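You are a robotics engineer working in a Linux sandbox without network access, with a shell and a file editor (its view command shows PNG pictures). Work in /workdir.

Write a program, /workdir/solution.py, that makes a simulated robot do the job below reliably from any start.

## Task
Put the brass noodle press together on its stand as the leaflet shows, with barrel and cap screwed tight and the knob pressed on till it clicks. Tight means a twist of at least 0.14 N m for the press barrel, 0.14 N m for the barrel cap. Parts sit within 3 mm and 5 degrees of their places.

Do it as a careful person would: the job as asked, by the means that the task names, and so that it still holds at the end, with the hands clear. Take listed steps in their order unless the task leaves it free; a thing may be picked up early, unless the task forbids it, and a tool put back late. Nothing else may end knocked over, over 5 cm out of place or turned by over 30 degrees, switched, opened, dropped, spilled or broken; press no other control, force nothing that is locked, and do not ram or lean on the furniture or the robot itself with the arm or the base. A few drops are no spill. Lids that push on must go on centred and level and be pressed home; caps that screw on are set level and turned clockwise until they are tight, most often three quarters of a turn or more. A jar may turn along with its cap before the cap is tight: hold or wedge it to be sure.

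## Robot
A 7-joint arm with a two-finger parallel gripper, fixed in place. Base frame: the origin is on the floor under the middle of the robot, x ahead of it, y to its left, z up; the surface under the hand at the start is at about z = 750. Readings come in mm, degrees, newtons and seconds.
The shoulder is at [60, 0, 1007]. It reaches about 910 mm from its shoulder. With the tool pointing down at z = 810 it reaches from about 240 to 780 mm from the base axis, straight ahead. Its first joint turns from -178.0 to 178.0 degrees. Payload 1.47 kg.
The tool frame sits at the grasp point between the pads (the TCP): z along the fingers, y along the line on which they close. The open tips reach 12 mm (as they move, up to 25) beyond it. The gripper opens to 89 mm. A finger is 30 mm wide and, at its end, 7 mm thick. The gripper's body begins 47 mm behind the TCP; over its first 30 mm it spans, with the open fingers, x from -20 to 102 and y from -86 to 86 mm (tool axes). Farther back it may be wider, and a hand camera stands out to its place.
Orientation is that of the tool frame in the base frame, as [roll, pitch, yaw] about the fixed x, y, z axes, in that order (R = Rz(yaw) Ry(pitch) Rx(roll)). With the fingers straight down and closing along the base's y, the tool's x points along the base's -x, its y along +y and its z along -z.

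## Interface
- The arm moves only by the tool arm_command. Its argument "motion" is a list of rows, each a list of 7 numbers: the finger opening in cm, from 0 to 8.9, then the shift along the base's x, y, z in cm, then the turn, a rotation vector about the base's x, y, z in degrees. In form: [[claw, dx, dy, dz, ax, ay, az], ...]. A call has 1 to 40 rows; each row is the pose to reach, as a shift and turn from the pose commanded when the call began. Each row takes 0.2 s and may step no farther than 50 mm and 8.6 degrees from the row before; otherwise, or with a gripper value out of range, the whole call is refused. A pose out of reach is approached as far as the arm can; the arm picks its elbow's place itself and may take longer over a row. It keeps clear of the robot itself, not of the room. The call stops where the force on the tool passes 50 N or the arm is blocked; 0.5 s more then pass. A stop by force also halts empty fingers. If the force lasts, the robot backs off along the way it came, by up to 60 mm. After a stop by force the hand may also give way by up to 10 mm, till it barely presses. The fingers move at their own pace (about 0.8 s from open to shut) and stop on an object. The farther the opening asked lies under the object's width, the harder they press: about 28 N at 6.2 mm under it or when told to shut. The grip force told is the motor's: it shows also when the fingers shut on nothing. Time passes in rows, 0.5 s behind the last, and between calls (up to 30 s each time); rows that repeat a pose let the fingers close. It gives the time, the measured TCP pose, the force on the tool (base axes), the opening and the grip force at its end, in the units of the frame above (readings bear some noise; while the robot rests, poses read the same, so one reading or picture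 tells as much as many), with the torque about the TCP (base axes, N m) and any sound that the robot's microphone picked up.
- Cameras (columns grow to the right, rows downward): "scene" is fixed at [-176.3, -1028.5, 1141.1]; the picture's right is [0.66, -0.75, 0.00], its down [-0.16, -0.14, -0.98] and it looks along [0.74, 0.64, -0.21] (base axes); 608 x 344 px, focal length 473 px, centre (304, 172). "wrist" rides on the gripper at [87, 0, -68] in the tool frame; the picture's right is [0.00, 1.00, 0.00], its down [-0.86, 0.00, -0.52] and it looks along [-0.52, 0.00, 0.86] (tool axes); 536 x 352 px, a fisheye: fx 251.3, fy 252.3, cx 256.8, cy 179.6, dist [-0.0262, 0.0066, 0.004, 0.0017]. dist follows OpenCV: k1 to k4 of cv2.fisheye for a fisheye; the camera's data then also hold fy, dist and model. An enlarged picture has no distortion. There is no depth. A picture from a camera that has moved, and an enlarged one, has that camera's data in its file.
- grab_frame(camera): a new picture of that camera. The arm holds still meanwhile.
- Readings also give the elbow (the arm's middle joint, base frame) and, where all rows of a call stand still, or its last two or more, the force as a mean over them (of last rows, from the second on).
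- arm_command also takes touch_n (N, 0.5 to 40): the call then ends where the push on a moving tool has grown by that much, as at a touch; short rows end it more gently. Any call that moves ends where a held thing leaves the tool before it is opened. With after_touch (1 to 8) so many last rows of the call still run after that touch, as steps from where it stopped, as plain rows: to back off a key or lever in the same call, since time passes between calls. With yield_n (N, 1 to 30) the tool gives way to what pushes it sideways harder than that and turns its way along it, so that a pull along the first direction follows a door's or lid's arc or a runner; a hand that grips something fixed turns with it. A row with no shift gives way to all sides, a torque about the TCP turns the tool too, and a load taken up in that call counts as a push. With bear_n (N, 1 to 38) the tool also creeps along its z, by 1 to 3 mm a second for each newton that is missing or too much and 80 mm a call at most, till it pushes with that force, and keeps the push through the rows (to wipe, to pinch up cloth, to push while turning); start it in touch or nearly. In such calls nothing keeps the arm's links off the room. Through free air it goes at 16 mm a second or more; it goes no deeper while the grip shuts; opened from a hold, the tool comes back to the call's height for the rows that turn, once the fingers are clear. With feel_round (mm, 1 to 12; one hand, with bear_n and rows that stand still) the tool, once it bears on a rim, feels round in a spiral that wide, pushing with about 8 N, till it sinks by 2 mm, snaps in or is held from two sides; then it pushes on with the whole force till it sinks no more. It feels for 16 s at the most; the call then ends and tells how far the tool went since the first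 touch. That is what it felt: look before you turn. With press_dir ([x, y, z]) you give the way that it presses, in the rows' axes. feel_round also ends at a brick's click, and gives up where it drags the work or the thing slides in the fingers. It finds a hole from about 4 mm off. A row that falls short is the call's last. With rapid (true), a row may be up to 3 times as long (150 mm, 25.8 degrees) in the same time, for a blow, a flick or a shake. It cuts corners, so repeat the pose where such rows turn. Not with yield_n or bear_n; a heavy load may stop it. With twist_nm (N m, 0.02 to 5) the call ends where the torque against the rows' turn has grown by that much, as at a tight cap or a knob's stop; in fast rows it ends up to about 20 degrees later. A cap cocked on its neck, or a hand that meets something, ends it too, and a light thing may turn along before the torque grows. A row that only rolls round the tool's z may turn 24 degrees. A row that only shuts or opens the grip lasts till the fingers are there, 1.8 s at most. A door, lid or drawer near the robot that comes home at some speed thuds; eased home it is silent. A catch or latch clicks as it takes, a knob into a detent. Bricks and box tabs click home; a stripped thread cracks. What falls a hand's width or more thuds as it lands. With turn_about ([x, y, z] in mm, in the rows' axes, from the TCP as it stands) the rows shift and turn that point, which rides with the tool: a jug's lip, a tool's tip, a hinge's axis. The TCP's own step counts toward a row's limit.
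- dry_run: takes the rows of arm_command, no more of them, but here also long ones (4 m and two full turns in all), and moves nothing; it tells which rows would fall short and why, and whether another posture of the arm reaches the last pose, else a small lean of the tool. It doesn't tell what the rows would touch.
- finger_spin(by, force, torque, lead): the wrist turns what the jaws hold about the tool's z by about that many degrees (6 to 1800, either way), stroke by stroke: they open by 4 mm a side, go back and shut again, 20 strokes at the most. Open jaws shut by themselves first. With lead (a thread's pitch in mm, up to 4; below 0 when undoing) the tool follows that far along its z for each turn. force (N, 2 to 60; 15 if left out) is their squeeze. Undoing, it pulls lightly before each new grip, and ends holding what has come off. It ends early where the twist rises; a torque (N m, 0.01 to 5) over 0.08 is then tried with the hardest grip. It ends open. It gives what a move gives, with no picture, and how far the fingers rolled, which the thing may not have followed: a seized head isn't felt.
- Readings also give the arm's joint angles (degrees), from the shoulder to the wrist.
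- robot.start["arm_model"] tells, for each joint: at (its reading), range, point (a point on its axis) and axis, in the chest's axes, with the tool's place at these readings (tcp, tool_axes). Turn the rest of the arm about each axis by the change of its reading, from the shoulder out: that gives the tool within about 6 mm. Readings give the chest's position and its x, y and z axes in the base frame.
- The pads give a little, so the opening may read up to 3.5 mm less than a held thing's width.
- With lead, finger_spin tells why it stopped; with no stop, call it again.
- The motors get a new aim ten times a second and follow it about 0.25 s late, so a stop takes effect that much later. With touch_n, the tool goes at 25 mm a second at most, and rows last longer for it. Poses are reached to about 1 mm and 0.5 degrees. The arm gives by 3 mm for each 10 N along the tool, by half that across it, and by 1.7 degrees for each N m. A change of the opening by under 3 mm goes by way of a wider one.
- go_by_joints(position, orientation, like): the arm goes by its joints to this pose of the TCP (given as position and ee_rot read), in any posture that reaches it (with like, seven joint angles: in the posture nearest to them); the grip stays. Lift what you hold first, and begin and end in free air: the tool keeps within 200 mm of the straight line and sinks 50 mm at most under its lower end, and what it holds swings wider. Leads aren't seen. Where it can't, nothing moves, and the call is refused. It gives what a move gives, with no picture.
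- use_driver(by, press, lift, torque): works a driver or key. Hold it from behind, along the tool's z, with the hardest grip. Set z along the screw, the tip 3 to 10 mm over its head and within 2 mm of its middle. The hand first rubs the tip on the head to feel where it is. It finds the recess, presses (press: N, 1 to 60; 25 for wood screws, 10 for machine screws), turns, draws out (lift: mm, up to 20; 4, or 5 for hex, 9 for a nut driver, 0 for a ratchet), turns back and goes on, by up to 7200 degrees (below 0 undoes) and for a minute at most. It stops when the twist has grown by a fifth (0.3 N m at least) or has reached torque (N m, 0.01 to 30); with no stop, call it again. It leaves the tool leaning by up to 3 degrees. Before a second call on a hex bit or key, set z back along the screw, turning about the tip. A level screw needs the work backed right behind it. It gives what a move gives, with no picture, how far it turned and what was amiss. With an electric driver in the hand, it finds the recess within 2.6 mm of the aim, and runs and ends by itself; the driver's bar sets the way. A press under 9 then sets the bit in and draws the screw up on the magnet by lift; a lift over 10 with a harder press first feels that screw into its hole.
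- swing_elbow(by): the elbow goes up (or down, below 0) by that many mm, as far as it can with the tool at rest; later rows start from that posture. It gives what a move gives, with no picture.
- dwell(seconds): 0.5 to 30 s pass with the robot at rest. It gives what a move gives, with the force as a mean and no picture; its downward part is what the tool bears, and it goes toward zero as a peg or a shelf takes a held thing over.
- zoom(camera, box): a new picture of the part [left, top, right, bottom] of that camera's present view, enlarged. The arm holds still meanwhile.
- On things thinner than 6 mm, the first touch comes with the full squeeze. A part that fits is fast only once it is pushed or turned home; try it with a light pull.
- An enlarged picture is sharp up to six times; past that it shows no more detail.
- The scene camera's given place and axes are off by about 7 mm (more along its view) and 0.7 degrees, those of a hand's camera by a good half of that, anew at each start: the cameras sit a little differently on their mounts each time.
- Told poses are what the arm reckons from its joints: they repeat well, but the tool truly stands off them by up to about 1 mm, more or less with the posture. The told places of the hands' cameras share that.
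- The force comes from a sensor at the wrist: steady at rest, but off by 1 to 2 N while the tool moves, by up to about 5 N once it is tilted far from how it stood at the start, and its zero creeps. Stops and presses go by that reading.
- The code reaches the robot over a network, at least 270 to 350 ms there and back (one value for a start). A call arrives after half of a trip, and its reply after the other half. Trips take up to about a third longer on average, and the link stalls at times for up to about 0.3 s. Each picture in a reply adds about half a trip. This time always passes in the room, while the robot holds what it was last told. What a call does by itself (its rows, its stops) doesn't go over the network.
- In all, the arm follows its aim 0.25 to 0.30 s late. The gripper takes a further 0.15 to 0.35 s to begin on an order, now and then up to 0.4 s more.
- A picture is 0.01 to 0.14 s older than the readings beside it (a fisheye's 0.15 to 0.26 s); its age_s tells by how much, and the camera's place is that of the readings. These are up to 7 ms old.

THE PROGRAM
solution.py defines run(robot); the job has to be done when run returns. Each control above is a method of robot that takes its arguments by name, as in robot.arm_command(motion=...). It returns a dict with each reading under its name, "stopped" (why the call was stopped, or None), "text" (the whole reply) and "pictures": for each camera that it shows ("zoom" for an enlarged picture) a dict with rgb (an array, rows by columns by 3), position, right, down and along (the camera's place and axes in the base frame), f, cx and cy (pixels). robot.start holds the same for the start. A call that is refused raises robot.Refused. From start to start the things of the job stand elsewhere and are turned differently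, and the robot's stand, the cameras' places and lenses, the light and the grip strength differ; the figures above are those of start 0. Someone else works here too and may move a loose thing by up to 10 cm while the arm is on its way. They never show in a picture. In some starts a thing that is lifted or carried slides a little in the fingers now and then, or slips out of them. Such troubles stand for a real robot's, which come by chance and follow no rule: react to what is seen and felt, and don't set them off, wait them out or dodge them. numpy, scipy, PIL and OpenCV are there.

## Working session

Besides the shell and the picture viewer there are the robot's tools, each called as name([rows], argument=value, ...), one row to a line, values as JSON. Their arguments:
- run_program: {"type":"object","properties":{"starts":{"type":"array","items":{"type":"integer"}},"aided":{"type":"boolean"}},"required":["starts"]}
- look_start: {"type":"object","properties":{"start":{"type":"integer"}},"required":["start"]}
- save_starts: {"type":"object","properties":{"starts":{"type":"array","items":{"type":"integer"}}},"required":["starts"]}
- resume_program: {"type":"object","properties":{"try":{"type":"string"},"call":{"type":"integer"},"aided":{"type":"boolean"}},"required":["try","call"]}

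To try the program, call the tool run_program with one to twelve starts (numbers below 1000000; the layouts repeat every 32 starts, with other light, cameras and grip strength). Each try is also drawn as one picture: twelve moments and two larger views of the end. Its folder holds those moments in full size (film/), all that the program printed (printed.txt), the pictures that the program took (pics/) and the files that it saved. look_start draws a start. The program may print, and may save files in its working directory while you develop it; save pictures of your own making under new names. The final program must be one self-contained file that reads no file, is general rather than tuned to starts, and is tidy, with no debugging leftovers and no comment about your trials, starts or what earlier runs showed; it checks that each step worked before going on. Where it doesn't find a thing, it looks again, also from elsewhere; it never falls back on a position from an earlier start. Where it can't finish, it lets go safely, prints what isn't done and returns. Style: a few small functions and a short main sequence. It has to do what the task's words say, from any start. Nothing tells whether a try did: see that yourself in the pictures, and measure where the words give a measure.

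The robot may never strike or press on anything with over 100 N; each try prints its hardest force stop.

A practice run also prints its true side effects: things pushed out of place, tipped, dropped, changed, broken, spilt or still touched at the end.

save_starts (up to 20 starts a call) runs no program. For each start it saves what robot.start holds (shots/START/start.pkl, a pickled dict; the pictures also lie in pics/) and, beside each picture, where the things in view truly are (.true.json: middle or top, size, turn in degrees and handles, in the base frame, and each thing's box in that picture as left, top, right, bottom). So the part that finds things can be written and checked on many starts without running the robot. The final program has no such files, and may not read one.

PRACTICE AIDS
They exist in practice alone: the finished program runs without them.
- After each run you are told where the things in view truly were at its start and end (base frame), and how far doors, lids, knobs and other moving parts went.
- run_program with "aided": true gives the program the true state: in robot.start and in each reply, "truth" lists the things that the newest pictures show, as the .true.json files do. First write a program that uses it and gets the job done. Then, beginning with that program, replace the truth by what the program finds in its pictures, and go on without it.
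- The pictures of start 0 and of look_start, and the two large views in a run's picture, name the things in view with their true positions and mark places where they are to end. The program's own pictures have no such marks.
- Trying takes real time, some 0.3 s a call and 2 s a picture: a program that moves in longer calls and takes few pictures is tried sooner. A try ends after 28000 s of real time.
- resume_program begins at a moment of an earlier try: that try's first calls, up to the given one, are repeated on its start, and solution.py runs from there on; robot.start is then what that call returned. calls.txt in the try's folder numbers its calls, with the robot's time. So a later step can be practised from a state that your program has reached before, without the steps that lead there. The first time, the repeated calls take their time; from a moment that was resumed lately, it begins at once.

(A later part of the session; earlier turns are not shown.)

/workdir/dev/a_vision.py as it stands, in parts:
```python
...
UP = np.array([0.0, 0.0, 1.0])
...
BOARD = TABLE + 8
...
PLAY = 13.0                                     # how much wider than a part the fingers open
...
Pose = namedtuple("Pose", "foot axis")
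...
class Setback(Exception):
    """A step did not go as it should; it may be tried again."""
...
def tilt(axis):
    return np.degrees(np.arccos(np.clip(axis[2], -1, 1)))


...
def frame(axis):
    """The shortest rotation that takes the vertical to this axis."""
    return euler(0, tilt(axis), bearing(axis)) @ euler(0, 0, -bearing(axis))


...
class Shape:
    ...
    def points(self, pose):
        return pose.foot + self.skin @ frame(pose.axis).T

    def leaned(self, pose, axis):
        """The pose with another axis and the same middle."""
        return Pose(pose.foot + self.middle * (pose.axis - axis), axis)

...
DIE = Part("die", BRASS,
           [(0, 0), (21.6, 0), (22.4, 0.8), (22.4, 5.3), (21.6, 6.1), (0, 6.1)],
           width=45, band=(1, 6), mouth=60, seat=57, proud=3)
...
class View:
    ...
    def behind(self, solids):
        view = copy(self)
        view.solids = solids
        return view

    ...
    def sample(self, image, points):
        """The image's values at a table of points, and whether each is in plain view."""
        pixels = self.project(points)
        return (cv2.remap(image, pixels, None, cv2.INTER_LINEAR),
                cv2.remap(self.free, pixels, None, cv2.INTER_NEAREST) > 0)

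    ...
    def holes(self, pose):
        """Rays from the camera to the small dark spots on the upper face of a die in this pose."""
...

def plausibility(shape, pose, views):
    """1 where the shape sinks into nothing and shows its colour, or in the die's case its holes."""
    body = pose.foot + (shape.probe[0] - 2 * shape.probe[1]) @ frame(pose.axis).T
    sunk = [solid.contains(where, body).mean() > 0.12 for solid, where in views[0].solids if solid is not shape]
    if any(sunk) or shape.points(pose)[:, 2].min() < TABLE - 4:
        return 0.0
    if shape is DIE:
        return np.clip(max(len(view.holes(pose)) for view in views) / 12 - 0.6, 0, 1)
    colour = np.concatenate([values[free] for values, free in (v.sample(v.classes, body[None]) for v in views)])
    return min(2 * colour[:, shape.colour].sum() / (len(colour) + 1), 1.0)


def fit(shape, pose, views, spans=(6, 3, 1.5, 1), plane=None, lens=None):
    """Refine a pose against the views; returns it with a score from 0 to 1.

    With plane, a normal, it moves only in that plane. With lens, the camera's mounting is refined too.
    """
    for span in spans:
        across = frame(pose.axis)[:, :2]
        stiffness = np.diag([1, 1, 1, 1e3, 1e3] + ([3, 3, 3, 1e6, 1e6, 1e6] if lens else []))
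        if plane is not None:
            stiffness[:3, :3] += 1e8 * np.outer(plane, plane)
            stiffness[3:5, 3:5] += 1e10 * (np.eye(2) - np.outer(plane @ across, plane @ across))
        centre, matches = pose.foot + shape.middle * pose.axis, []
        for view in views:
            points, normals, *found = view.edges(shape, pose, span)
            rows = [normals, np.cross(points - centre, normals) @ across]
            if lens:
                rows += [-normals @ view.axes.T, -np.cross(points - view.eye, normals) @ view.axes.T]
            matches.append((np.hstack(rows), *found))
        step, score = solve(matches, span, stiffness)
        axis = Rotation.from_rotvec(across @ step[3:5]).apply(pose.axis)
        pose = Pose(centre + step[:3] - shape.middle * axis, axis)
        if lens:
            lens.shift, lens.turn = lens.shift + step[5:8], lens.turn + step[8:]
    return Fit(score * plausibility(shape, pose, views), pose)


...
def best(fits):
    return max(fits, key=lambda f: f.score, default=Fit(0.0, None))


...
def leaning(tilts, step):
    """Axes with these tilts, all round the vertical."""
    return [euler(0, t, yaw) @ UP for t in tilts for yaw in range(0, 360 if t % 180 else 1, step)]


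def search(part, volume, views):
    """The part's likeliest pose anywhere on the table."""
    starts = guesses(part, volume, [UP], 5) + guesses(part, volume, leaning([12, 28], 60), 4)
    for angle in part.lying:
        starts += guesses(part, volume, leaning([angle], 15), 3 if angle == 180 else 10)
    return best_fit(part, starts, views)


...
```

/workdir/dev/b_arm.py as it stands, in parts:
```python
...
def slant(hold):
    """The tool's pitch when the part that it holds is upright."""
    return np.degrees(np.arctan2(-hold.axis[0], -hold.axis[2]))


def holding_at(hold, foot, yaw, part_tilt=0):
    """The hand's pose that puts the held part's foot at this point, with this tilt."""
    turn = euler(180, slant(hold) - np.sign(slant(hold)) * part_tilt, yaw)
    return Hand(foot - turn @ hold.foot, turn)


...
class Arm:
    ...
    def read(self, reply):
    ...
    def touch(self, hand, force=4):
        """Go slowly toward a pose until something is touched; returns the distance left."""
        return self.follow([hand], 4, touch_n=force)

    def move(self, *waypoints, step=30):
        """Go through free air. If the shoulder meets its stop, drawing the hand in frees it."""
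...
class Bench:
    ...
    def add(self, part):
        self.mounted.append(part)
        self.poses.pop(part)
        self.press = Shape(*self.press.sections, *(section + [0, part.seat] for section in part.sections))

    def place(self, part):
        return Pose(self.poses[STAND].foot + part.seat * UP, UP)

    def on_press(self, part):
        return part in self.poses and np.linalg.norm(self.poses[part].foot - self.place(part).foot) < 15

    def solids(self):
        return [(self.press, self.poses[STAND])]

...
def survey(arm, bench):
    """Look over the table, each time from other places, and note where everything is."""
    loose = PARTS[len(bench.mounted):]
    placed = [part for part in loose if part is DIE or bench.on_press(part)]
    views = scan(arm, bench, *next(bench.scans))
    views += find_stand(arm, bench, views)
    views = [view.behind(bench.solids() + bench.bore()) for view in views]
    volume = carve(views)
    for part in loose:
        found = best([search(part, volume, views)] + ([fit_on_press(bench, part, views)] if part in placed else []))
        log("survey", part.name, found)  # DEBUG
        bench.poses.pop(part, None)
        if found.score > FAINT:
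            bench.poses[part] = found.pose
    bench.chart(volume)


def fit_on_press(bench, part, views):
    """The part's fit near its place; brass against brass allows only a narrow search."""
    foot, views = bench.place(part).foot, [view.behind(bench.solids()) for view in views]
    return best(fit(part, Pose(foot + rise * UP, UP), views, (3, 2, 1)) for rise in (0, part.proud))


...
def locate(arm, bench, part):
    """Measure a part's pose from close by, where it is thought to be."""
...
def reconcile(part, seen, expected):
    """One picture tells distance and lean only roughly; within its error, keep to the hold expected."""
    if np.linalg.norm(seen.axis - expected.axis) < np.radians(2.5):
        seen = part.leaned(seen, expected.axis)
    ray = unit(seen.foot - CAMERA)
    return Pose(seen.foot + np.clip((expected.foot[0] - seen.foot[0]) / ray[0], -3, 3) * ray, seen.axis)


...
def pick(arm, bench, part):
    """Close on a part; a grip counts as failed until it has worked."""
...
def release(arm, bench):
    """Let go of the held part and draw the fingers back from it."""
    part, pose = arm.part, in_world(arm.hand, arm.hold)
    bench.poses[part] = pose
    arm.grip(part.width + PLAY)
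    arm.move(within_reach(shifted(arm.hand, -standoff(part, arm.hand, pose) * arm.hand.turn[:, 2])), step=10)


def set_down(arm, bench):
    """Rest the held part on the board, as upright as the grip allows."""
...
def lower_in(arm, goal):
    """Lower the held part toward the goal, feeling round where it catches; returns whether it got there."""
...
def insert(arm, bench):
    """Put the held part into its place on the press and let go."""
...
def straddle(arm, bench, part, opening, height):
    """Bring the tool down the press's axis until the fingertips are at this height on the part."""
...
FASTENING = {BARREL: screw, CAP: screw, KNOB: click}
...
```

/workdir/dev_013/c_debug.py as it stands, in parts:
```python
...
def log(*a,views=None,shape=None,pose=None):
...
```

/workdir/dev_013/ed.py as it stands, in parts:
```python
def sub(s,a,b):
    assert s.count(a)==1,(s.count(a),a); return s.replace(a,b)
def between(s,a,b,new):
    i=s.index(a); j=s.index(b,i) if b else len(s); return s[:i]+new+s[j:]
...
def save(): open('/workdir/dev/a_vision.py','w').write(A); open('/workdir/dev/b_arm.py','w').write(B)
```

```bash
cd /workdir && cat dev/b_arm.py | tail -n +421; cat dev/c_debug.py; cat dev/x_drop.py; cat dev/ed.py dev/load.py
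```

```text
            yield Hand(point - (fingertip(part.width) - bite) * turn[:, 2], turn), bite


def likeness(hand, other):
    """1 for the same grip, falling toward 0 as the two differ."""
    _, closing, pointing = abs(np.diag(hand.turn.T @ other.turn))
    return (closing * pointing ** 3) ** 4 * np.exp(-(np.linalg.norm(hand.position - other.position) / 25) ** 2)


def plan_grip(bench, part, pose):
    """The grip that has room and is most use: best along the axis, else one to stand the part up with."""
    boxes, obstacles = hand_boxes(part.width + PLAY), bench.obstacles(part)

    def cost(option):
        hand, bite = option
        hold = in_hand(hand, pose)
        back = shifted(hand, -standoff(part, hand, pose) * hand.turn[:, 2])
        return (crowding(hand, boxes, obstacles, bench.clutter, 25)
                + 500 * (min(slack(hand), slack(back)) < 0)
                + 500 * (lowest(hand, boxes[6:]) < BOARD + 6)
                + 300 * (min(gaps(hand, boxes[:6], bench.board).min(initial=9), lowest(hand, boxes) - TABLE) < 0.5)
                + 150 * sum(likeness(hand, failed) for failed in bench.failed_grips)
                + 100 * (abs(slant(hold)) > 5) + 0.5 * abs(slant(hold)) + 1.5 * best_rest(part, hold)
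                + 6 * max(8 - bite, 0) + max(abs(relative_yaw(hand)) - 140, 0) + abs(relative_yaw(hand) - 60) / 50)

    hand, bite = min(grips(part, pose), key=cost)
    log("grip", part.name, "cost", round(cost((hand, bite))), "bite", round(bite, 1), "yaw", round(relative_yaw(hand)), "slant", round(slant(in_hand(hand, pose))), "rest", best_rest(part, in_hand(hand, pose)))  # DEBUG
    return hand


def standoff(part, hand, pose):
    """How far back along the tool the fingertips are clear of the part."""
    local = part.points(in_hand(hand, pose))
    return fingertip(part.width) - local[abs(local[:, 0]) < 20, 2].min() + 8


def plan_rest(arm, bench):
    """Where on the board to set the held part down, the hand coming from the side if it must lean."""
    part, obstacles = arm.part, bench.obstacles(arm.part)[::3]
    held = part.points(arm.hold)
    boxes = np.concatenate([hand_boxes(part.width + PLAY), [[held.min(0) - 25, held.max(0) + 25]]])
    if not len(bench.spots):
        raise Setback("no free place was found on the board")
    angle = best_rest(part, arm.hold)
    options = [resting_hand(part, arm.hold, spot, azimuth(spot) + side, angle)
               for spot in bench.spots for side in (-115, -90, 90, 115)]
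    return min(options, key=lambda hand: crowding(hand, boxes, obstacles, bench.clutter, 70)
               + 0.05 * abs(distance_out(hand.position) - 500) + 5 * max(20 - slack(hand), 0))


def plan_stand_place(bench):
    """The nearest clear place on the table from which the whole press is in reach."""
    foot = bench.poses[STAND].foot
    spots = foot + np.array(list(product(range(-120, 121, 5), range(-120, 121, 5), [0])))
    things = np.vstack([bench.board, bench.obstacles(STAND)])[:, :2]
    known_table = ConvexHull(np.vstack([things, STAND.points(bench.poses[STAND])[:, :2]])).equations
    inside = -(spots[:, :2] @ known_table[:, :2].T + known_table[:, 2]).max(1)
    gap = cKDTree(things).query(spots[:, :2])[0] - STAND.radius
    cost = (np.linalg.norm(spots - foot, axis=1) + 8 * np.maximum(distance_out(spots) - PRESS_REACH + 5, 0)
            + 50 * np.maximum(45 - inside, 0) + 50 * np.maximum(6 - gap, 0) + np.maximum(30 - gap, 0))
    return spots[cost.argmin()]


def working_yaw(bench, part):
    """The tool's yaw at the press: the camera to one side, where it has most room."""
    foot = bench.place(part).foot
    position = foot + (part.band[0] + fingertip(part.width)) * UP
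    boxes = hand_boxes(part.width + PLAY)
    others = bench.obstacles(part)
    others = others[np.linalg.norm((others - foot)[:, :2], axis=1) > 40]
    return max((azimuth(foot) + side for side in (60, 90, -60, -90, 130, -130)),
               key=lambda yaw: min(gaps(Hand(position, euler(180, 0, yaw)), boxes, others).min(), 20))


# ---------------------------------------------------------------- handling

def check_unmoved(arm, bench, part):
    """Take a last look that the part is still there."""
    pose = bench.poses[part]
    middle = pose.foot + part.height / 2 * pose.axis
    view = arm.look(middle, np.hypot(part.radius, part.height / 2) + 10, bench.solids())
    seen = fit(part, pose, [view], (3, 2, 1), plane=view.axes[2] if tilt(pose.axis) > 35 else pose.axis)
    log("last look", part.name, seen, views=[view], shape=part)  # DEBUG
    if seen.score < (SURE + FAINT) / 2 or np.linalg.norm(seen.pose.foot - pose.foot) > 4:
        raise Setback(f"the {part.name} is not where it was")


def pick(arm, bench, part):
    """Close on a part; a grip counts as failed until it has worked."""
    pose = bench.poses[part]
    hand = plan_grip(bench, part, pose)
    back = -hand.turn[:, 2]
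    clear = shifted(hand, standoff(part, hand, pose) * back)
    bench.failed_grips.append(hand)
    arm.claw = part.width + PLAY
    square_up(arm, bench, hand)
    travel(arm, bench, shifted(clear, 12 * back))
    check_unmoved(arm, bench, part)
    if arm.touch(hand) > 2.5:
        arm.move(clear, step=10)
        raise Setback(f"the fingers met something on their way to the {part.name}")
    arm.grip(0)
    if abs(arm.opening - part.width) > 4:
        raise Setback(f"the fingers did not close on the {part.name}")
    bench.failed_grips.pop()
    hold = in_hand(arm.hand, pose)
    arm.part, arm.hold = part, Pose(hold.foot * [1, 0, 1], unit(hold.axis * [1, 0, 1]))


def release(arm, bench):
    """Let go of the held part and draw the fingers back from it."""
    part, pose = arm.part, in_world(arm.hand, arm.hold)
    bench.poses[part] = pose
    arm.grip(part.width + PLAY)
    arm.move(within_reach(shifted(arm.hand, -standoff(part, arm.hand, pose) * arm.hand.turn[:, 2])), step=10)


def set_down(arm, bench):
    """Rest the held part on the board, as upright as the grip allows."""
    hand = plan_rest(arm, bench)
    travel(arm, bench, shifted(hand, 20 * UP))
    arm.touch(shifted(hand, -12 * UP))
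    log("set down", hand.position.round(), round(arm.hand.position[2] - hand.position[2], 1))  # DEBUG
    release(arm, bench)


def bring_stand_near(arm, bench):
    """Lift the stand toward the robot if the top of the press would be out of reach."""
    foot = bench.poses[STAND].foot
    if distance_out(foot) <= PRESS_REACH or BARREL in bench.mounted or bench.on_press(BARREL):
        return
    shift = plan_stand_place(bench) - foot
    pick(arm, bench, STAND)
    start = arm.hand
    arm.move(shifted(start, 8 * UP), shifted(start, shift + 8 * UP), step=8)
    arm.touch(shifted(start, shift - 4 * UP), force=12)
    release(arm, bench)
    survey(arm, bench)


def aim_at_press(arm, bench, yaw):
    """With the part in hand, measure once more where the press stands; returns the point to aim at."""
    part, stand = arm.part, bench.poses[STAND]
    hand = holding_at(arm.hold, stand.foot + (part.mouth + CLEARANCE) * UP, yaw)
    travel(arm, bench, shifted(hand, -45 * hand.turn[:, 0]), hover=True)
    view = arm.look(stand.foot + bench.press.height / 3 * UP, 90, [(part, in_world(arm.hand, arm.hold))])
    follow_stand(bench, [view])
    return bench.poses[STAND].foot


def lower_in(arm, goal):
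    """Lower the held part toward the goal, feeling round where it catches; returns whether it got there."""
    caught = np.inf
    while True:
        proud = arm.touch(shifted(goal, -3 * UP)) - 3
        log("insert", arm.part.name, "proud", round(proud, 1))  # DEBUG
        if proud < arm.part.proud + 2 or proud > caught - 1.5:
            return proud < arm.part.proud + 2
        arm.stay(5, bear_n=4, feel_round=3, press_dir=[0, 0, -1])
        caught, goal = proud, Hand(np.r_[arm.hand.position[:2], goal.position[2]], goal.turn)


def insert(arm, bench):
    """Put the held part into its place on the press and let go."""
    part = arm.part
    yaw = working_yaw(bench, part)
    for _ in range(3):
        foot = aim_at_press(arm, bench, yaw)
        measure_hold(arm)
        bench.poses[part] = bench.place(part)
        above = holding_at(arm.hold, foot + (part.mouth + 7) * UP, yaw)
        rise = (above.position - arm.hand.position) * UP
        arm.move(shifted(arm.hand, rise) if rise[2] > 0 else within_reach(shifted(above, -rise)), above, step=15)
        if lower_in(arm, holding_at(arm.hold, foot + part.seat * UP, yaw)):
            return release(arm, bench)
        arm.move(above, step=8)
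    raise Setback(f"the {part.name} would not go in")


def straddle(arm, bench, part, opening, height):
    """Bring the tool down the press's axis until the fingertips are at this height on the part."""
    foot = np.r_[bench.poses[STAND].foot[:2], bench.poses[part].foot[2]]
    hand = Hand(foot + (height + fingertip(min(opening, part.width))) * UP, euler(180, 0, working_yaw(bench, part)))
    arm.claw = opening
    travel(arm, bench, shifted(hand, (part.height - height + 10) * UP))
    if arm.touch(hand) > 3:
        raise Setback(f"the fingers met something above the {part.name}")


def screw(arm, bench, part):
    """Turn the part clockwise until the wrist feels it tight."""
    straddle(arm, bench, part, part.width + PLAY, part.band[0])
    for _ in range(3):
        reply = arm.read(arm.robot.finger_spin(by=540, lead=THREAD_PITCH, torque=TWIST, force=25))
        arm.claw = arm.opening
        if "torque asked for" in reply["text"]:
            return
    raise Setback(f"the {part.name} did not get tight")


def click(arm, bench, part):
    """Press the knob home, then lift it a little: the plunger's weight must hang on it."""
    straddle(arm, bench, part, 0, part.height + 3)
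    arm.stay(15, bear_n=20)
    arm.follow([shifted(arm.hand, 30 * UP)], step=15)
    straddle(arm, bench, part, part.width + PLAY, part.band[0])
    unloaded = arm.stay(5)["mean force"][2]
    arm.grip(0)
    start = arm.hand
    arm.move(shifted(start, 5 * UP), step=2)
    weight = unloaded - arm.stay(5)["mean force"][2]
    log("pull", round(weight, 2))  # DEBUG
    arm.touch(shifted(start, -2 * UP), force=5)
    arm.grip(part.width + PLAY)
    if weight < 1.8:
        raise Setback("the knob did not click on")


FASTENING = {BARREL: screw, CAP: screw, KNOB: click}


def height_in_place(bench, part, pose):
    """How far the part stands above its seat; infinite if it is cocked or off the press's axis."""
    offset = pose.foot + part.band[1] * (pose.axis - UP) - bench.place(part).foot
    log("offset", part.name, offset.round(1), round(tilt(pose.axis), 1))  # DEBUG
    level = tilt(pose.axis) < (2.8 if part is DIE else 5)
    return offset[2] if level and np.hypot(*offset[:2]) < 2.8 else np.inf


def install(arm, bench, part):
    """Look at the part and do whatever it needs next, until it is seen home and fast."""
    fast = part not in FASTENING
    for _ in range(8):
        height = height_in_place(bench, part, locate(arm, bench, part))
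        if fast and height < 2.3:
            return bench.add(part)
        if not fast and height < part.proud + 2:
            FASTENING[part](arm, bench, part)
            bench.poses[part], fast = bench.place(part), True
            continue
        if fast and part in FASTENING:
            raise Setback(f"the {part.name} is fast but not seen home")
        pick(arm, bench, part)
        if abs(slant(arm.hold)) < 8:
            insert(arm, bench)
        else:
            set_down(arm, bench)
    raise Setback(f"the {part.name} does not come to sit in its place")


def let_go(arm, bench):
    """Put down whatever is held and raise the open hand."""
    if arm.part:
        set_down(arm, bench)
    arm.grip(arm.opening + PLAY)
    travel(arm, bench, shifted(arm.hand, 10 * UP), hover=True)


def persist(arm, bench, part):
    """Install a part, beginning anew with an empty hand and a survey after each setback."""
    for attempt in range(TRIES):
        try:
            if attempt or not bench.poses:
                let_go(arm, bench)
                survey(arm, bench)
            bring_stand_near(arm, bench)
            install(arm, bench, part)
            return True
        except (Setback, arm.robot.Refused) as setback:
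            print(f"Setback: {setback}.")
    return False


def run(robot):
    arm, bench = Arm(robot), Bench()
    if all(persist(arm, bench, part) for part in PARTS):
        print("The press is put together.")
    else:
        print(f"Not done: fitting the {', '.join(part.name for part in PARTS[len(bench.mounted):])}.")
    with suppress(Setback, robot.Refused):
        let_go(arm, bench)


import pickle as _pk, time as _t
from PIL import Image as _Im
_P, _TILES, _ARM = [], [], []
_NAME={'stand':'press stand','die':'noodle die','barrel':'press barrel','plunger':'plunger','cap':'barrel cap','knob':'wooden knob'}
_LOG=open('log.txt','w'); _TR=open('trace.txt','w'); _print=print
def print(*a):
    _print(*a); log('>>>',*a)
def trace(arm):
    if not _ARM: _ARM.append(arm)
    l=arm.reply; extra=[x for x in l['text'].split('chest axes')[-1].split('\n')[1:] if not x.startswith('mean force')]
    _print(l['time_s'],l['position'],l['ee_rot'],'F',l['ft_force'],'M',l['moment'],'o',l['opening'],l['gripper_force'],'J',[round(j) for j in l['joint angles']],extra,file=_TR,flush=True)
    extra=[x[:170] for x in extra if 'as much as was asked' not in x and not x.startswith('strokes')]
    if extra: log('   !',*extra)
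def keep(arm,q):
    _P.append(dict({k:v for k,v in q.items() if k!='rgb'},p=arm.hand.position,R=arm.hand.turn,opening=arm.opening,shift=arm.lens.shift,turn=arm.lens.turn,cast=arm.lens.cast,t=arm.reply['time_s'])); q['n']=len(_P)-1
def log(*a,views=None,shape=None,pose=None):
    out=[]
    for x in a:
        if isinstance(x,Fit):
            if x.pose is None: out.append('none'); continue
            out.append(f'{x.score:.2f} {x.pose.foot.round(1)} tilt {tilt(x.pose.axis):.1f} to {bearing(x.pose.axis):.0f}'); pose=pose or x.pose
        else: out.append(str(x))
    t=_ARM[0].reply['time_s'] if _ARM else 0
    if views:
        out.append('#'+str(views[0].picture['n']))
        for v in views: _P[v.picture['n']].update(tag=a[0],part=getattr(shape,'name','press'),pose=tuple(pose))
        v=views[0]; im=v.picture['rgb'].copy()
        for p in v.project(v.edges(shape,pose,1)[0]): cv2.circle(im,tuple(int(round(float(c))) for c in p),1,(0,255,255),-1)
        cv2.putText(im,f'{t:.0f} {a[0]} #{v.picture["n"]}',(5,28),0,.9,(0,255,0),2); _TILES.append(cv2.resize(im,(300,300),interpolation=cv2.INTER_AREA))
    _print(f'{t:.0f}',*out,file=_LOG,flush=True)
_run=run
def run(robot):
    try: _run(robot)
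    finally:
        _pk.dump(_P,open('meta.pkl','wb')); T=_TILES+[np.zeros((300,300,3),np.uint8)]*(-len(_TILES)%6)
        if T: _Im.fromarray(np.vstack([np.hstack(T[i:i+6]) for i in range(0,len(T),6)])).save('fits.jpg',quality=88)

_move, _DROPPED = Arm.move, set()
def _test_move(self, *w, step=30):
    part = self.part
    if part and part is not STAND and len(w) > 5 and part not in _DROPPED and abs(slant(self.hold)) < 8:
        _DROPPED.add(part)
        rng = np.random.default_rng(int(self.reply['time_s'] * 10))
        path = subdivide([self.hand, *w], step)[:38]
        k = int(rng.integers(2, len(path)))
        rows = []
        for i, h in enumerate((path + [path[-1]] * 3)[1:k + 4], 1):
            s, t = difference(path[0], h)
            rows.append([(part.width + 6) / 10 if i >= k else 0, *map(float, s / 10), *map(float, t)])
        log('TEST DROP', part.name, in_world(path[k], self.hold).foot.round(), k, len(path))
        self.part, self.claw = None, part.width + 6
        self.read(self.robot.arm_command(motion=rows))
        raise Setback(f"test drop of the {part.name}")
    return _move(self, *w, step=step)
Arm.move = _test_move
def sub(s,a,b):
    assert s.count(a)==1,(s.count(a),a); return s.replace(a,b)
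def between(s,a,b,new):
    i=s.index(a); j=s.index(b,i) if b else len(s); return s[:i]+new+s[j:]
A=open('/workdir/dev/a_vision.py').read(); B=open('/workdir/dev/b_arm.py').read()
def save(): open('/workdir/dev/a_vision.py','w').write(A); open('/workdir/dev/b_arm.py','w').write(B)
import sys, glob, pickle, numpy as np, cv2
from PIL import Image
src=open('/workdir/dev/a_vision.py').read()+''.join(l for l in open('/workdir/dev/b_arm.py') if '# DEBUG' not in l)
exec(compile(src,'sol','exec'))
np.set_printoptions(suppress=True,precision=2,linewidth=160)
def load(run,ns,solids=()):
    P=pickle.load(open(f'/workdir/runs/{run}/meta.pkl','rb')); F=sorted(glob.glob(f'/workdir/runs/{run}/pics/*_zoom.png'),key=lambda f:int(f.split('/')[-1].split('_')[0]))
    out=[]
    for n in ns:
        m=P[n]; m['rgb']=np.array(Image.open(F[n]).convert('RGB'))
        lens=Lens.__new__(Lens); lens.cast,lens.shift,lens.turn=m['cast'],m['shift'],m['turn']
        if out: lens=out[0].lens
        fingers=m['p']+lattice(hand_boxes(m['opening'])[:6])@m['R'].T
        out.append(View(m,lens,fingers,solids))
    return out
def show(f): return 'none' if f.pose is None else f'{f.score:.2f} {f.pose.foot.round(1)} tilt {tilt(f.pose.axis):.1f} to {bearing(f.pose.axis):.0f}'
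def overlay(views,shape,pose,path):
    ims=[]
    for v in views:
        im=v.picture['rgb'].copy()
        for p in v.project(v.edges(shape,pose,1)[0]): cv2.circle(im,tuple(int(round(float(c))) for c in p),1,(0,255,255),-1)
        ims.append(im)
    Image.fromarray(np.hstack(ims)).save(path)
```

```bash
cd /workdir && grep -n "insert" runs/01[1-6]_start*/log.txt | awk '{print $3,$5}' | sort | awk '{a[$1]=a[$1]" "$2} END{for(k in a) print k, a[k]}'; echo; sed -n 1,140p runs/016_start43/log.txt | cut -c1-200 | grep -v "survey \(plunger\|cap\|knob\)" | tail -n 80
```

```text
barrel  11.0 11.1 15.2 4.6 5.0 5.3 5.6 5.7 5.8 5.8 5.8 5.8 5.9 6.0 6.1 6.1 6.2 6.3 6.3 6.3 6.4 6.5 6.6 6.7 6.7 6.9 6.9 6.9 6.9 7.0 7.0 7.3 8.3 8.7 8.8 9.0 9.2 9.3
cap  21.6 21.9 4.5 5.0 5.2 5.3 5.5 5.5 5.5 5.6 5.8 6.0 6.1 6.2 6.2 6.2 6.4 6.4 6.5 6.5 6.6 6.6 6.7 6.7 6.8 6.9 7.1 7.2 7.4 9.8
die  -0.3 -0.6 -0.9 0.1 0.3 0.4 0.5 0.6 0.6 0.6 0.8 1.0 1.1 1.1 1.2 1.2 1.3 1.4 1.5 1.5 1.6 1.7 1.7 1.7 1.8 2.0 2.1 2.1 2.2 2.3 3.2 3.2 3.9
plunger  -0.2 -0.2 -0.4 -0.6 -0.6 -0.6 -0.9 -0.9 -1.0 -1.0 0.0 0.0 0.1 0.2 0.3 0.3 0.4 0.6 0.6 0.8 1.0 1.0 1.2 1.3 1.4 1.6 2.6 3.2 79.2 79.3 81.7 82.1 82.1 82.3 84.4 84.5 84.7
knob  -0.0 -0.0 -0.1 -0.3 -0.3 -0.3 -0.3 -0.6 -0.6 -0.7 -0.7 -0.8 -0.8 -0.9 -1.1 -1.2 -1.2 -1.4 -1.8 0.0 0.1 0.4 0.6 0.8 0.9 10.0 10.4 10.5 10.6 10.6 10.8 10.9 11.0 11.2 11.6 9.8

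327 set down [576.  18. 840.] 0.7
343 locate barrel 0.54 [576.   20.3 758. ] tilt 0.1 to -91 #45
343 offset barrel [ 60.9 457.5 -39.5] 0.1
343 grip barrel cost 0 bite 20.0 yaw 58 slant 0 rest 0
358 last look barrel 0.54 [576.4  20.5 758. ] tilt 0.0 to 46 #48
364 TEST DROP barrel [ 506. -176.  798.] 12 27
368 >>> Setback: test drop of the barrel.
452 stand 0.49 [ 515.1 -437.4  750. ] tilt 0.0 to 30 [-1.32  1.69 -5.72] [-0.28  0.35  0.15]
452 survey barrel 0.46 [ 508.5 -178.   763. ] tilt 7.8 to 63
494 locate barrel 0.51 [ 508.3 -178.1  762.3] tilt 7.7 to 63 #66
494 offset barrel [ -1.1 270.7 -36.1] 7.7
494 grip barrel cost 1 bite 20.0 yaw 80 slant 0 rest 0
505 last look barrel 0.59 [ 508.1 -177.9  762.3] tilt 7.7 to 63 #69
516 press 0.51 [ 514.  -438.4  750. ] tilt 0.0 to 30 #70
516 hold barrel 0.54 [-1.9  0.  77.2] tilt 179.8 to -0 was [-0.4 -0.  77.7] 0.54 #71
516    taken [-0.4  0.  75. ] 0.1
521 insert barrel proud 15.2
531    ! stopped in row 5: it sank and bears again, or is held from two sides; the commanded pose is now the measured one
532 insert barrel proud 9.0
551 insert barrel proud 9.3
552    short by 4.2 [-19.7, 40.5, -34.8, 78.8, 23.7, 68.5, -73.3] 
554    short by 3.2 [-20.3, 35.3, -36.5, 86.0, 21.9, 65.6, -76.6] 
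554 press 0.08 [ 508.8 -437.5  750. ] tilt 0.0 to 28 #72
554 >>> Setback: the stand is not where it was.
559    ! stopped in row 13: the held thing left the tool; the commanded pose is now the measured one
559 >>> Setback: the barrel slipped out of the fingers.
630 stand 0.40 [ 479.  -310.8  750. ] tilt 0.0 to -81 [-0.96  1.81 -5.49] [-0.23  0.3   0.05]
630 survey barrel 0.28 [ 478.9 -311.1  796.9] tilt 0.4 to 95
666 press 0.45 [ 479. -311.  750.] tilt 0.0 to -78 #87
666 locate barrel 0.26 [ 479.  -312.4  796.2] tilt 1.4 to 102 #87
666 offset barrel [-0.5  0.9 -1.3] 1.4
676 >>> Setback: the fingers met something above the barrel.
749 stand 0.39 [ 479.2 -310.9  750. ] tilt 0.0 to -106 [-1.18  2.58 -5.38] [-0.12  0.36  0.05]
749 survey barrel 0.28 [ 479.3 -311.3  796.8] tilt 0.5 to 100
786 press 0.43 [ 479.1 -311.   750. ] tilt 0.0 to -105 #104
786 locate barrel 0.26 [ 479.1 -312.9  795.9] tilt 1.4 to 101 #104
786 offset barrel [-0.5  0.3 -1.6] 1.4
796 >>> Setback: the fingers met something above the barrel.
880 stand 0.41 [ 479.2 -310.9  750. ] tilt 0.0 to -121 [-0.81  1.45 -5.49] [-0.31  0.29  0.09]
880 survey barrel 0.27 [ 479.4 -310.9  796.2] tilt 0.2 to 138
912 press 0.43 [ 479.4 -310.7  750. ] tilt 0.0 to -111 #124
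912 locate barrel 0.26 [ 479.2 -312.4  796.3] tilt 1.5 to 102 #124
912 offset barrel [-0.7  0.8 -1.3] 1.5
918 >>> Setback: the fingers met something above the barrel.
988 stand 0.40 [ 479.  -310.8  750. ] tilt 0.0 to -95 [-0.79  1.34 -5.38] [-0.33  0.3   0.04]
988 survey barrel 0.27 [ 479.4 -311.2  796.9] tilt 0.6 to 124
1023 press 0.41 [ 479.1 -310.9  750. ] tilt 0.0 to -94 #141
1023 locate barrel 0.27 [ 479.  -312.6  796.3] tilt 1.5 to 103 #141
1023 offset barrel [-0.6  0.7 -1.2] 1.5
1032 >>> Setback: the fingers met something above the barrel.
1105 stand 0.40 [ 479.  -310.8  750. ] tilt 0.0 to -119 [-1.12  2.13 -5.4 ] [-0.21  0.34  0.  ]
1105 survey barrel 0.29 [ 479.7 -311.7  797.3] tilt 1.1 to 118
1132 press 0.41 [ 479.1 -310.8  750. ] tilt 0.0 to -119 #158
1132 locate barrel 0.28 [ 478.4 -311.8  797. ] tilt 1.1 to 97 #158
1132 offset barrel [-0.9  0.8 -0.5] 1.1
1142 >>> Setback: the fingers met something above the barrel.
1227 stand 0.40 [ 479.2 -311.   750. ] tilt 0.0 to -160 [-1.17  1.5  -5.5 ] [-0.29  0.32  0.14]
1227 survey barrel 0.48 [ 479.3 -310.8  803.4] tilt 0.2 to 162
1267 press 0.43 [ 479.1 -310.9  750. ] tilt 0.0 to -157 #178
1267 locate barrel 0.52 [ 479.1 -310.8  803.5] tilt 0.2 to 73 #178
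1267 offset barrel [-0.   0.3  6. ] 0.2
1307    ! fingers rolled: 540.0
1350    ! fingers rolled: 540.0
1366    ! fingers rolled: 41.0 stopped: the twist at the wrist rose to the torque asked for
1378 press 0.40 [ 479.2 -310.8  750. ] tilt 0.0 to -124 #181
1378 locate barrel 0.51 [ 478.8 -310.9  797.2] tilt 0.1 to 24 #181
1378 offset barrel [-0.2 -0.  -0.3] 0.1
1391 locate plunger 0.41 [ 584.5 -127.1  758.7] tilt 0.3 to 41 #184
1391 offset plunger [105.7 184.1 -54.3] 0.3
1391 grip plunger cost 1 bite 9.5 yaw 89 slant 0 rest 0
1406 last look plunger 0.39 [ 584.3 -126.5  758.7] tilt 0.0 to 109 #187
1412 TEST DROP plunger [ 464. -216.  857.] 10 17
1416    ! heard: thud, thud, thud
1416 >>> Setback: test drop of the plunger.
1417    ! heard: thud
1484 stand 0.48 [ 479.1 -311.   750. ] tilt 0.0 to -164 [-1.2   1.72 -5.3 ] [-0.27  0.37  0.03]
1514 locate plunger 0.21 [428.3 -37.8 750.8] tilt 13.5 to 123 #202
1514 >>> Setback: the plunger is not where it was.
1584 stand 0.48 [ 478.9 -311.1  750. ] tilt 0.0 to -111 [-0.64  2.01 -5.42] [-0.24  0.25  0.07]
1612 locate plunger 0.22 [ 784.6 -457.6  814.3] tilt 3.6 to 25 #219
```

```bash
cd /workdir && awk '$1>505 && $1<560' runs/016_start43/trace.txt | cut -c1-230; for f in $(grep -l "insert barrel proud \(8\|9\|1\)" runs/01[1-6]_start*/log.txt); do echo $f; grep -B3 -A7 "insert barrel proud \(8\|9\|1\)" $f | cut -c1-170 | head -24; done; for f in $(grep -l "insert cap proud \(9\|2\)" runs/01[1-6]_start*/log.txt); do echo $f; grep -B3 -A7 "insert cap proud \(9\|2\)" $f | cut -c1-170| head -30; done
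```

```text
505.4 [516.3, -161.1, 899.3] [179.8, 7.7, 60.1] F [0.1, 0.3, -0.8] M [-0.07, 0.02, 0.01] o 60.5 0.0 J [15, 10, -33, 119, -3, 55, -76] []
510.0 [513.2, -168.6, 839.2] [179.4, 7.8, 60.0] F [0.6, 0.2, -0.7] M [-0.04, 0.09, -0.01] o 60.5 0.1 J [13, 16, -31, 123, 0, 45, -78] []
512.2 [513.2, -168.3, 839.2] [179.5, 7.8, 60.0] F [0.1, 0.1, -0.7] M [-0.01, 0.05, -0.01] o 48.1 28.3 J [13, 16, -31, 123, 0, 45, -78] []
516.1 [474.4, -449.1, 902.1] [180.0, -0.3, 16.4] F [1.8, 1.0, -6.5] M [-0.14, 0.19, 0.0] o 48.1 27.8 J [-18, 37, -40, 85, 25, 67, -78] []
519.4 [513.1, -439.0, 895.9] [-180.0, 0.4, 15.6] F [0.3, 0.2, -6.4] M [-0.01, 0.06, 0.01] o 48.1 27.8 J [-18, 41, -38, 78, 26, 69, -74] []
521.0 [512.7, -439.1, 887.6] [179.9, 0.3, 15.6] F [0.1, 0.0, -5.2] M [0.02, 0.03, 0.01] o 48.1 27.6 J [-18, 42, -38, 80, 26, 68, -74] ["stopped in row 4: the force on the tool changed by as much as was asked; the commanded pose no
530.8 [514.5, -436.7, 881.5] [-179.6, -0.1, 16.5] F [2.6, -1.2, -4.9] M [0.07, 0.01, -0.02] o 48.1 28.0 J [-18, 42, -36, 80, 26, 67, -75] ['stopped in row 5: it sank and bears again, or is held from two sides; the commanded pose i
532.0 [514.5, -436.7, 881.5] [-179.6, -0.2, 16.5] F [1.5, -0.7, -4.4] M [0.05, 0.01, -0.03] o 48.1 27.6 J [-19, 41, -36, 80, 26, 67, -75] ["stopped in row 2: the force on the tool changed by as much as was asked; the commanded pos
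549.5 [510.7, -433.8, 881.8] [-179.3, 0.0, 13.3] F [-5.8, -4.1, -2.6] M [-0.26, 0.03, -0.01] o 48.1 27.4 J [-19, 40, -36, 81, 25, 67, -71] []
550.8 [510.8, -433.8, 881.8] [-179.4, 0.4, 13.7] F [2.1, -1.9, -3.5] M [-0.13, -0.03, -0.01] o 48.1 27.5 J [-19, 41, -36, 81, 24, 67, -71] ["stopped in row 3: the force on the tool changed by as much as was asked; the commanded po
552.1 [514.8, -436.3, 891.4] [-179.4, 0.0, 16.3] F [0.7, 2.4, -13.7] M [0.05, -0.04, 0.02] o 47.1 26.0 J [-20, 40, -35, 79, 24, 68, -73] []
554.2 [470.6, -453.2, 902.2] [179.5, 0.1, 15.9] F [2.2, -0.8, -14.6] M [-0.05, 0.14, 0.03] o 46.7 25.3 J [-20, 35, -36, 86, 22, 66, -77] []
558.9 [496.9, -251.7, 855.1] [179.1, 0.6, 45.8] F [0.8, 1.2, -0.6] M [-0.11, 0.07, -0.01] o 5.3 2.6 J [1, 16, -32, 119, 11, 47, -83] ['stopped in row 13: the held thing left the tool; the commanded pose is now the measured one']
runs/012_start1/log.txt
187 press 0.61 [ 573.3 -390.8  750. ] tilt 0.0 to -119 #27
187 hold barrel 0.48 [-1.6 -0.  78.8] tilt 179.8 to 180 was [-0.1  0.  77.6] 0.48 #28
187    taken [-0.2 -0.  76.2] -0.0
192 insert barrel proud 8.3
211 insert barrel proud 8.8
214 press 0.61 [ 572.9 -389.9  750. ] tilt 0.0 to -119 #29
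214 hold barrel 0.52 [-0.1 -0.  78.7] tilt 179.3 to 180 was [-0.2 -0.  76.2] 0.52 #30
214    taken [-0.2 -0.  78. ] -0.0
219 insert barrel proud 6.9
236 press 0.51 [ 573.3 -389.6  750. ] tilt 0.0 to -125 #31
236 locate barrel 0.65 [ 573.2 -389.7  803.5] tilt 0.1 to -174 #31
236 offset barrel [-0.3 -0.1  6. ] 0.1
runs/013_start44/log.txt
178 press 0.60 [ 604.3 -270.2  750. ] tilt 0.0 to -3 #27
178 hold barrel 0.41 [-1.1 -0.  78.8] tilt 179.6 to 180 was [-0.6  0.  78.3] 0.41 #28
178    taken [-0.6 -0.  77.2] -0.3
184 insert barrel proud 11.1
203 insert barrel proud 11.0
206 press 0.59 [ 602.9 -269.9  750. ] tilt 0.0 to -5 #29
206 hold barrel 0.51 [-2. -0. 89.] tilt 178.7 to 0 was [-0.6 -0.  77.2] 0.28 #30
206    taken [-0.6 -0.  87.8] -0.3
212 insert barrel proud 6.9
227 press 0.49 [ 602.4 -269.9  750. ] tilt 0.0 to -5 #31
227 locate barrel 0.63 [ 602.5 -269.9  803.3] tilt 0.0 to -43 #31
227 offset barrel [0.1 0.  5.8] 0.0
runs/016_start32/log.txt
529 press 0.50 [ 573.3 -381.2  750. ] tilt 0.0 to 26 #70
529 hold barrel 0.35 [-0.4 -0.  85.1] tilt 179.5 to 180 was [ 0.2  0.  78.6] 0.35 #71
529    taken [ 0.2 -0.  83.4] -0.0
534 insert barrel proud 8.7
553 insert barrel proud 9.2
554    short by 3.3 [-26.0, 37.5, -15.5, 76.3, 9.8, 67.1, -65.2] 
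556 press 0.52 [ 572.7 -379.7  750. ] tilt 0.0 to 27 #72
556 hold barrel 0.35 [ 0.3 -0.  86.3] tilt 179.9 to 180 was [ 0.2 -0.  83.4] 0.35 #73
556    taken [ 0.2 -0.  86.3] -0.0
562 insert barrel proud 6.5
577 press 0.40 [ 572.8 -379.8  750. ] tilt 0.0 to 26 #74
577 locate barrel 0.45 [ 573.  -379.8  804.5] tilt 0.5 to -110 #74
runs/016_start43/log.txt
516 press 0.51 [ 514.  -438.4  750. ] tilt 0.0 to 30 #70
516 hold barrel 0.54 [-1.9  0.  77.2] tilt 179.8 to -0 was [-0.4 -0.  77.7] 0.54 #71
516    taken [-0.4  0.  75. ] 0.1
521 insert barrel proud 15.2
531    ! stopped in row 5: it sank and bears again, or is held from two sides; the commanded pose is now the measured one
532 insert barrel proud 9.0
551 insert barrel proud 9.3
552    short by 4.2 [-19.7, 40.5, -34.8, 78.8, 23.7, 68.5, -73.3] 
554    short by 3.2 [-20.3, 35.3, -36.5, 86.0, 21.9, 65.6, -76.6] 
554 press 0.08 [ 508.8 -437.5  750. ] tilt 0.0 to 28 #72
554 >>> Setback: the stand is not where it was.
559    ! stopped in row 13: the held thing left the tool; the commanded pose is now the measured one
559 >>> Setback: the barrel slipped out of the fingers.
630 stand 0.40 [ 479.  -310.8  750. ] tilt 0.0 to -81 [-0.96  1.81 -5.49] [-0.23  0.3   0.05]
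runs/011_start10/log.txt
725 last look cap 0.69 [435.2 117.  757.9] tilt 15.1 to 177 #98
737 press 0.47 [ 583.3 -291.9  750. ] tilt 0.0 to -150 #99
737 hold cap 0.36 [-3.8 -0.  27.5] tilt 178.7 to 0 was [ 0.1  0.  24.7] 0.36 #100
744 insert cap proud 21.9
762 insert cap proud 21.6
766 press 0.53 [ 583.8 -292.6  750. ] tilt 0.0 to -151 #101
766 hold cap 0.65 [-1.1 -0.  25. ] tilt 176.2 to 0 was [-3.8 -0.  27.5] 0.65 #102
773 insert cap proud 6.5
789 press 0.46 [ 583.6 -292.6  750. ] tilt 0.0 to -151 #103
789 locate cap 0.61 [ 583.3 -292.7  886.8] tilt 0.4 to 33 #103
789 offset cap [-0.2 -0.1  6.3] 0.4
833    ! fingers rolled: 540.0
runs/012_start8/log.txt
539 press 0.52 [ 592.3 -322.6  750. ] tilt 0.0 to 170 #65
539 hold cap 0.61 [-1.3  0.  26.1] tilt 179.0 to -0 was [-1.  -0.  24.5] 0.61 #66
539    taken [-1.   0.  25.9] -0.1
545 insert cap proud 9.8
564 insert cap proud 5.8
580 press 0.41 [ 592.2 -322.4  750. ] tilt 0.0 to 170 #67
580 locate cap 0.55 [ 591.6 -322.6  886.6] tilt 0.5 to 109 #67
580 offset cap [-0.6 -0.1  6.1] 0.5
623    ! fingers rolled: 540.0
664    ! fingers rolled: 540.0
678    ! fingers rolled: 31.0 stopped: the twist at the wrist rose to the torque asked for
```

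```bash
cd /workdir && cat > /tmp/e1.py <<'EOF'
exec(open('/workdir/dev/ed.py').read())
# 1
B=sub(B,'''    return Pose(seen.foot + np.clip((expected.foot[0] - seen.foot[0]) / ray[0], -3, 3) * ray, seen.axis)
''','''    across, along = (expected.foot - seen.foot)[::2] / ray[::2]
    return Pose(seen.foot + np.clip(np.median([0, across, along]), -3, 3) * ray, seen.axis)
''')
# 2
B=sub(B,'''        if proud < arm.part.proud + 2 or proud > caught - 1.5:
            return proud < arm.part.proud + 2
''','''        if proud < arm.part.proud + 5 or proud > caught - 1.5:
            return proud < arm.part.proud + 5
''')
B=sub(B,'''    """Put the held part into its place on the press and let go."""''',
'''    """Put the held part into its place and let go; one that resists being drawn back has caught on."""''')
B=sub(B,'''        if lower_in(arm, holding_at(arm.hold, foot + part.seat * UP, yaw)):
            return release(arm, bench)
        arm.move(above, step=8)
''','''        if lower_in(arm, holding_at(arm.hold, foot + part.seat * UP, yaw)) or arm.touch(above, force=7) > 4:
            return release(arm, bench)
''')
B=sub(B,"    straddle(arm, bench, part, part.width + PLAY, part.band[0])\n    for _ in range(3):","    straddle(arm, bench, part, part.width + 2 * PLAY, part.band[0])\n    for _ in range(3):")
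B=between(B,"def height_in_place","def let_go",'''def has_entered(bench, part, pose):
    """Whether the part sits in its place, if only loosely or cocked."""
    offset = part.leaned(pose, UP).foot - bench.place(part).foot
    return tilt(pose.axis) < 20 and np.hypot(*offset[:2]) < 10 and offset[2] < part.proud + 8


def is_home(bench, part, pose):
    """Whether the part is level, on the press's axis and down on its seat."""
    offset = pose.foot + part.band[1] * (pose.axis - UP) - bench.place(part).foot
    log("offset", part.name, offset.round(1), round(tilt(pose.axis), 1))  # DEBUG
    return tilt(pose.axis) < (2.8 if part is DIE else 5) and np.hypot(*offset[:2]) < 2.8 and offset[2] < 2.3


def install(arm, bench, part):
    """Look at the part and do whatever it needs next, until it is seen home and fast."""
    for _ in range(8):
        pose = locate(arm, bench, part)
        if part in FASTENING and has_entered(bench, part, pose):
            FASTENING[part](arm, bench, part)
            bench.poses[part] = bench.place(part)
            if not is_home(bench, part, locate(arm, bench, part)):
                raise Setback(f"the {part.name} is fast but not seen home")
            return bench.add(part)
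        if part not in FASTENING and is_home(bench, part, pose):
            return bench.add(part)
        pick(arm, bench, part)
        if abs(slant(arm.hold)) < 8:
            insert(arm, bench)
        else:
            set_down(arm, bench)
    raise Setback(f"the {part.name} does not come to sit in its place")


''')
# 3
B=sub(B,'''    foot, views = bench.place(part).foot, [view.behind(bench.solids()) for view in views]
    return best(fit(part, Pose(foot + rise * UP, UP), views, (3, 2, 1)) for rise in (0, part.proud))
''','''    home, views = bench.place(part), [view.behind(bench.solids()) for view in views]
    loose = Pose(home.foot + part.proud * UP, UP)
    level = best(fit(part, pose, views, (3, 2, 1)) for pose in (home, loose))
    cocked = best(fit(part, Pose(loose.foot + 2 * UP, axis), views, (6, 4, 3, 2, 1)) for axis in leaning([6], 60))
    return cocked if cocked.score > level.score + 0.05 else level
''')
# 4
B=sub(B,'''    placed = [part for part in loose if part is DIE or bench.on_press(part)]
''','')
B=sub(B,'''        found = best([search(part, volume, views)] + ([fit_on_press(bench, part, views)] if part in placed else []))
''','''        found = search(part, volume, views)
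        if part is loose[0]:
            found = best([found, fit_on_press(bench, part, views)])
''')
A=between(A,"def plausibility","def fit(",'''def colour_share(colour, points, views):
    seen = np.concatenate([values[free] for values, free in (v.sample(v.classes, points[None]) for v in views)])
    return seen[:, colour].sum() / (len(seen) + 1)


def plausibility(shape, pose, views):
    """1 where the shape neither floats nor sinks into anything, and shows its colours or, a die, its holes."""
    body = pose.foot + (shape.probe[0] - 2 * shape.probe[1]) @ frame(pose.axis).T
    bottom = shape.points(pose)[:, 2].min()
    for solid, where in views[0].solids:
        afloat = bottom > BOARD + 15 and np.linalg.norm((pose.foot - where.foot)[:2]) > solid.radius + 20
        if solid is STAND_LIKE: pass
    return 0


''')
save()
EOF
grep -n "solids" dev/a_vision.py dev/b_arm.py
```

```text
dev/a_vision.py:234:    """An enlarged wrist picture. The fingers are masked out; solids are (shape, pose) of what is in the way."""
dev/a_vision.py:236:    def __init__(self, picture, lens, fingers, solids=()):
dev/a_vision.py:237:        self.picture, self.lens, self.solids = picture, lens, solids
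dev/a_vision.py:247:    def behind(self, solids):
dev/a_vision.py:249:        view.solids = solids
dev/a_vision.py:299:        for solid, where in self.solids:
dev/a_vision.py:334:    sunk = [solid.contains(where, body).mean() > 0.12 for solid, where in views[0].solids if solid is not shape]
dev/b_arm.py:125:    def picture(self, box, solids):
dev/b_arm.py:129:        return View(zoomed, self.lens, fingers, solids)
dev/b_arm.py:131:    def look(self, point, radius, solids=()):
dev/b_arm.py:140:        return self.picture([*(centre - half), *(centre + half)], solids)
dev/b_arm.py:165:    def solids(self):
dev/b_arm.py:248:def look_around(arm, bench, point, radius, solids, offsets, sides=(-120, 0, 120)):
dev/b_arm.py:255:        views.append(arm.look(point, radius, solids))
dev/b_arm.py:293:    views = [view.behind(bench.solids() + bench.bore()) for view in views]
dev/b_arm.py:306:    foot, views = bench.place(part).foot, [view.behind(bench.solids()) for view in views]
dev/b_arm.py:332:        views = look_around(arm, bench, middle, np.hypot(part.radius, part.height / 2) + 20, bench.solids(), offsets)
dev/b_arm.py:501:    view = arm.look(middle, np.hypot(part.radius, part.height / 2) + 10, bench.solids())
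```

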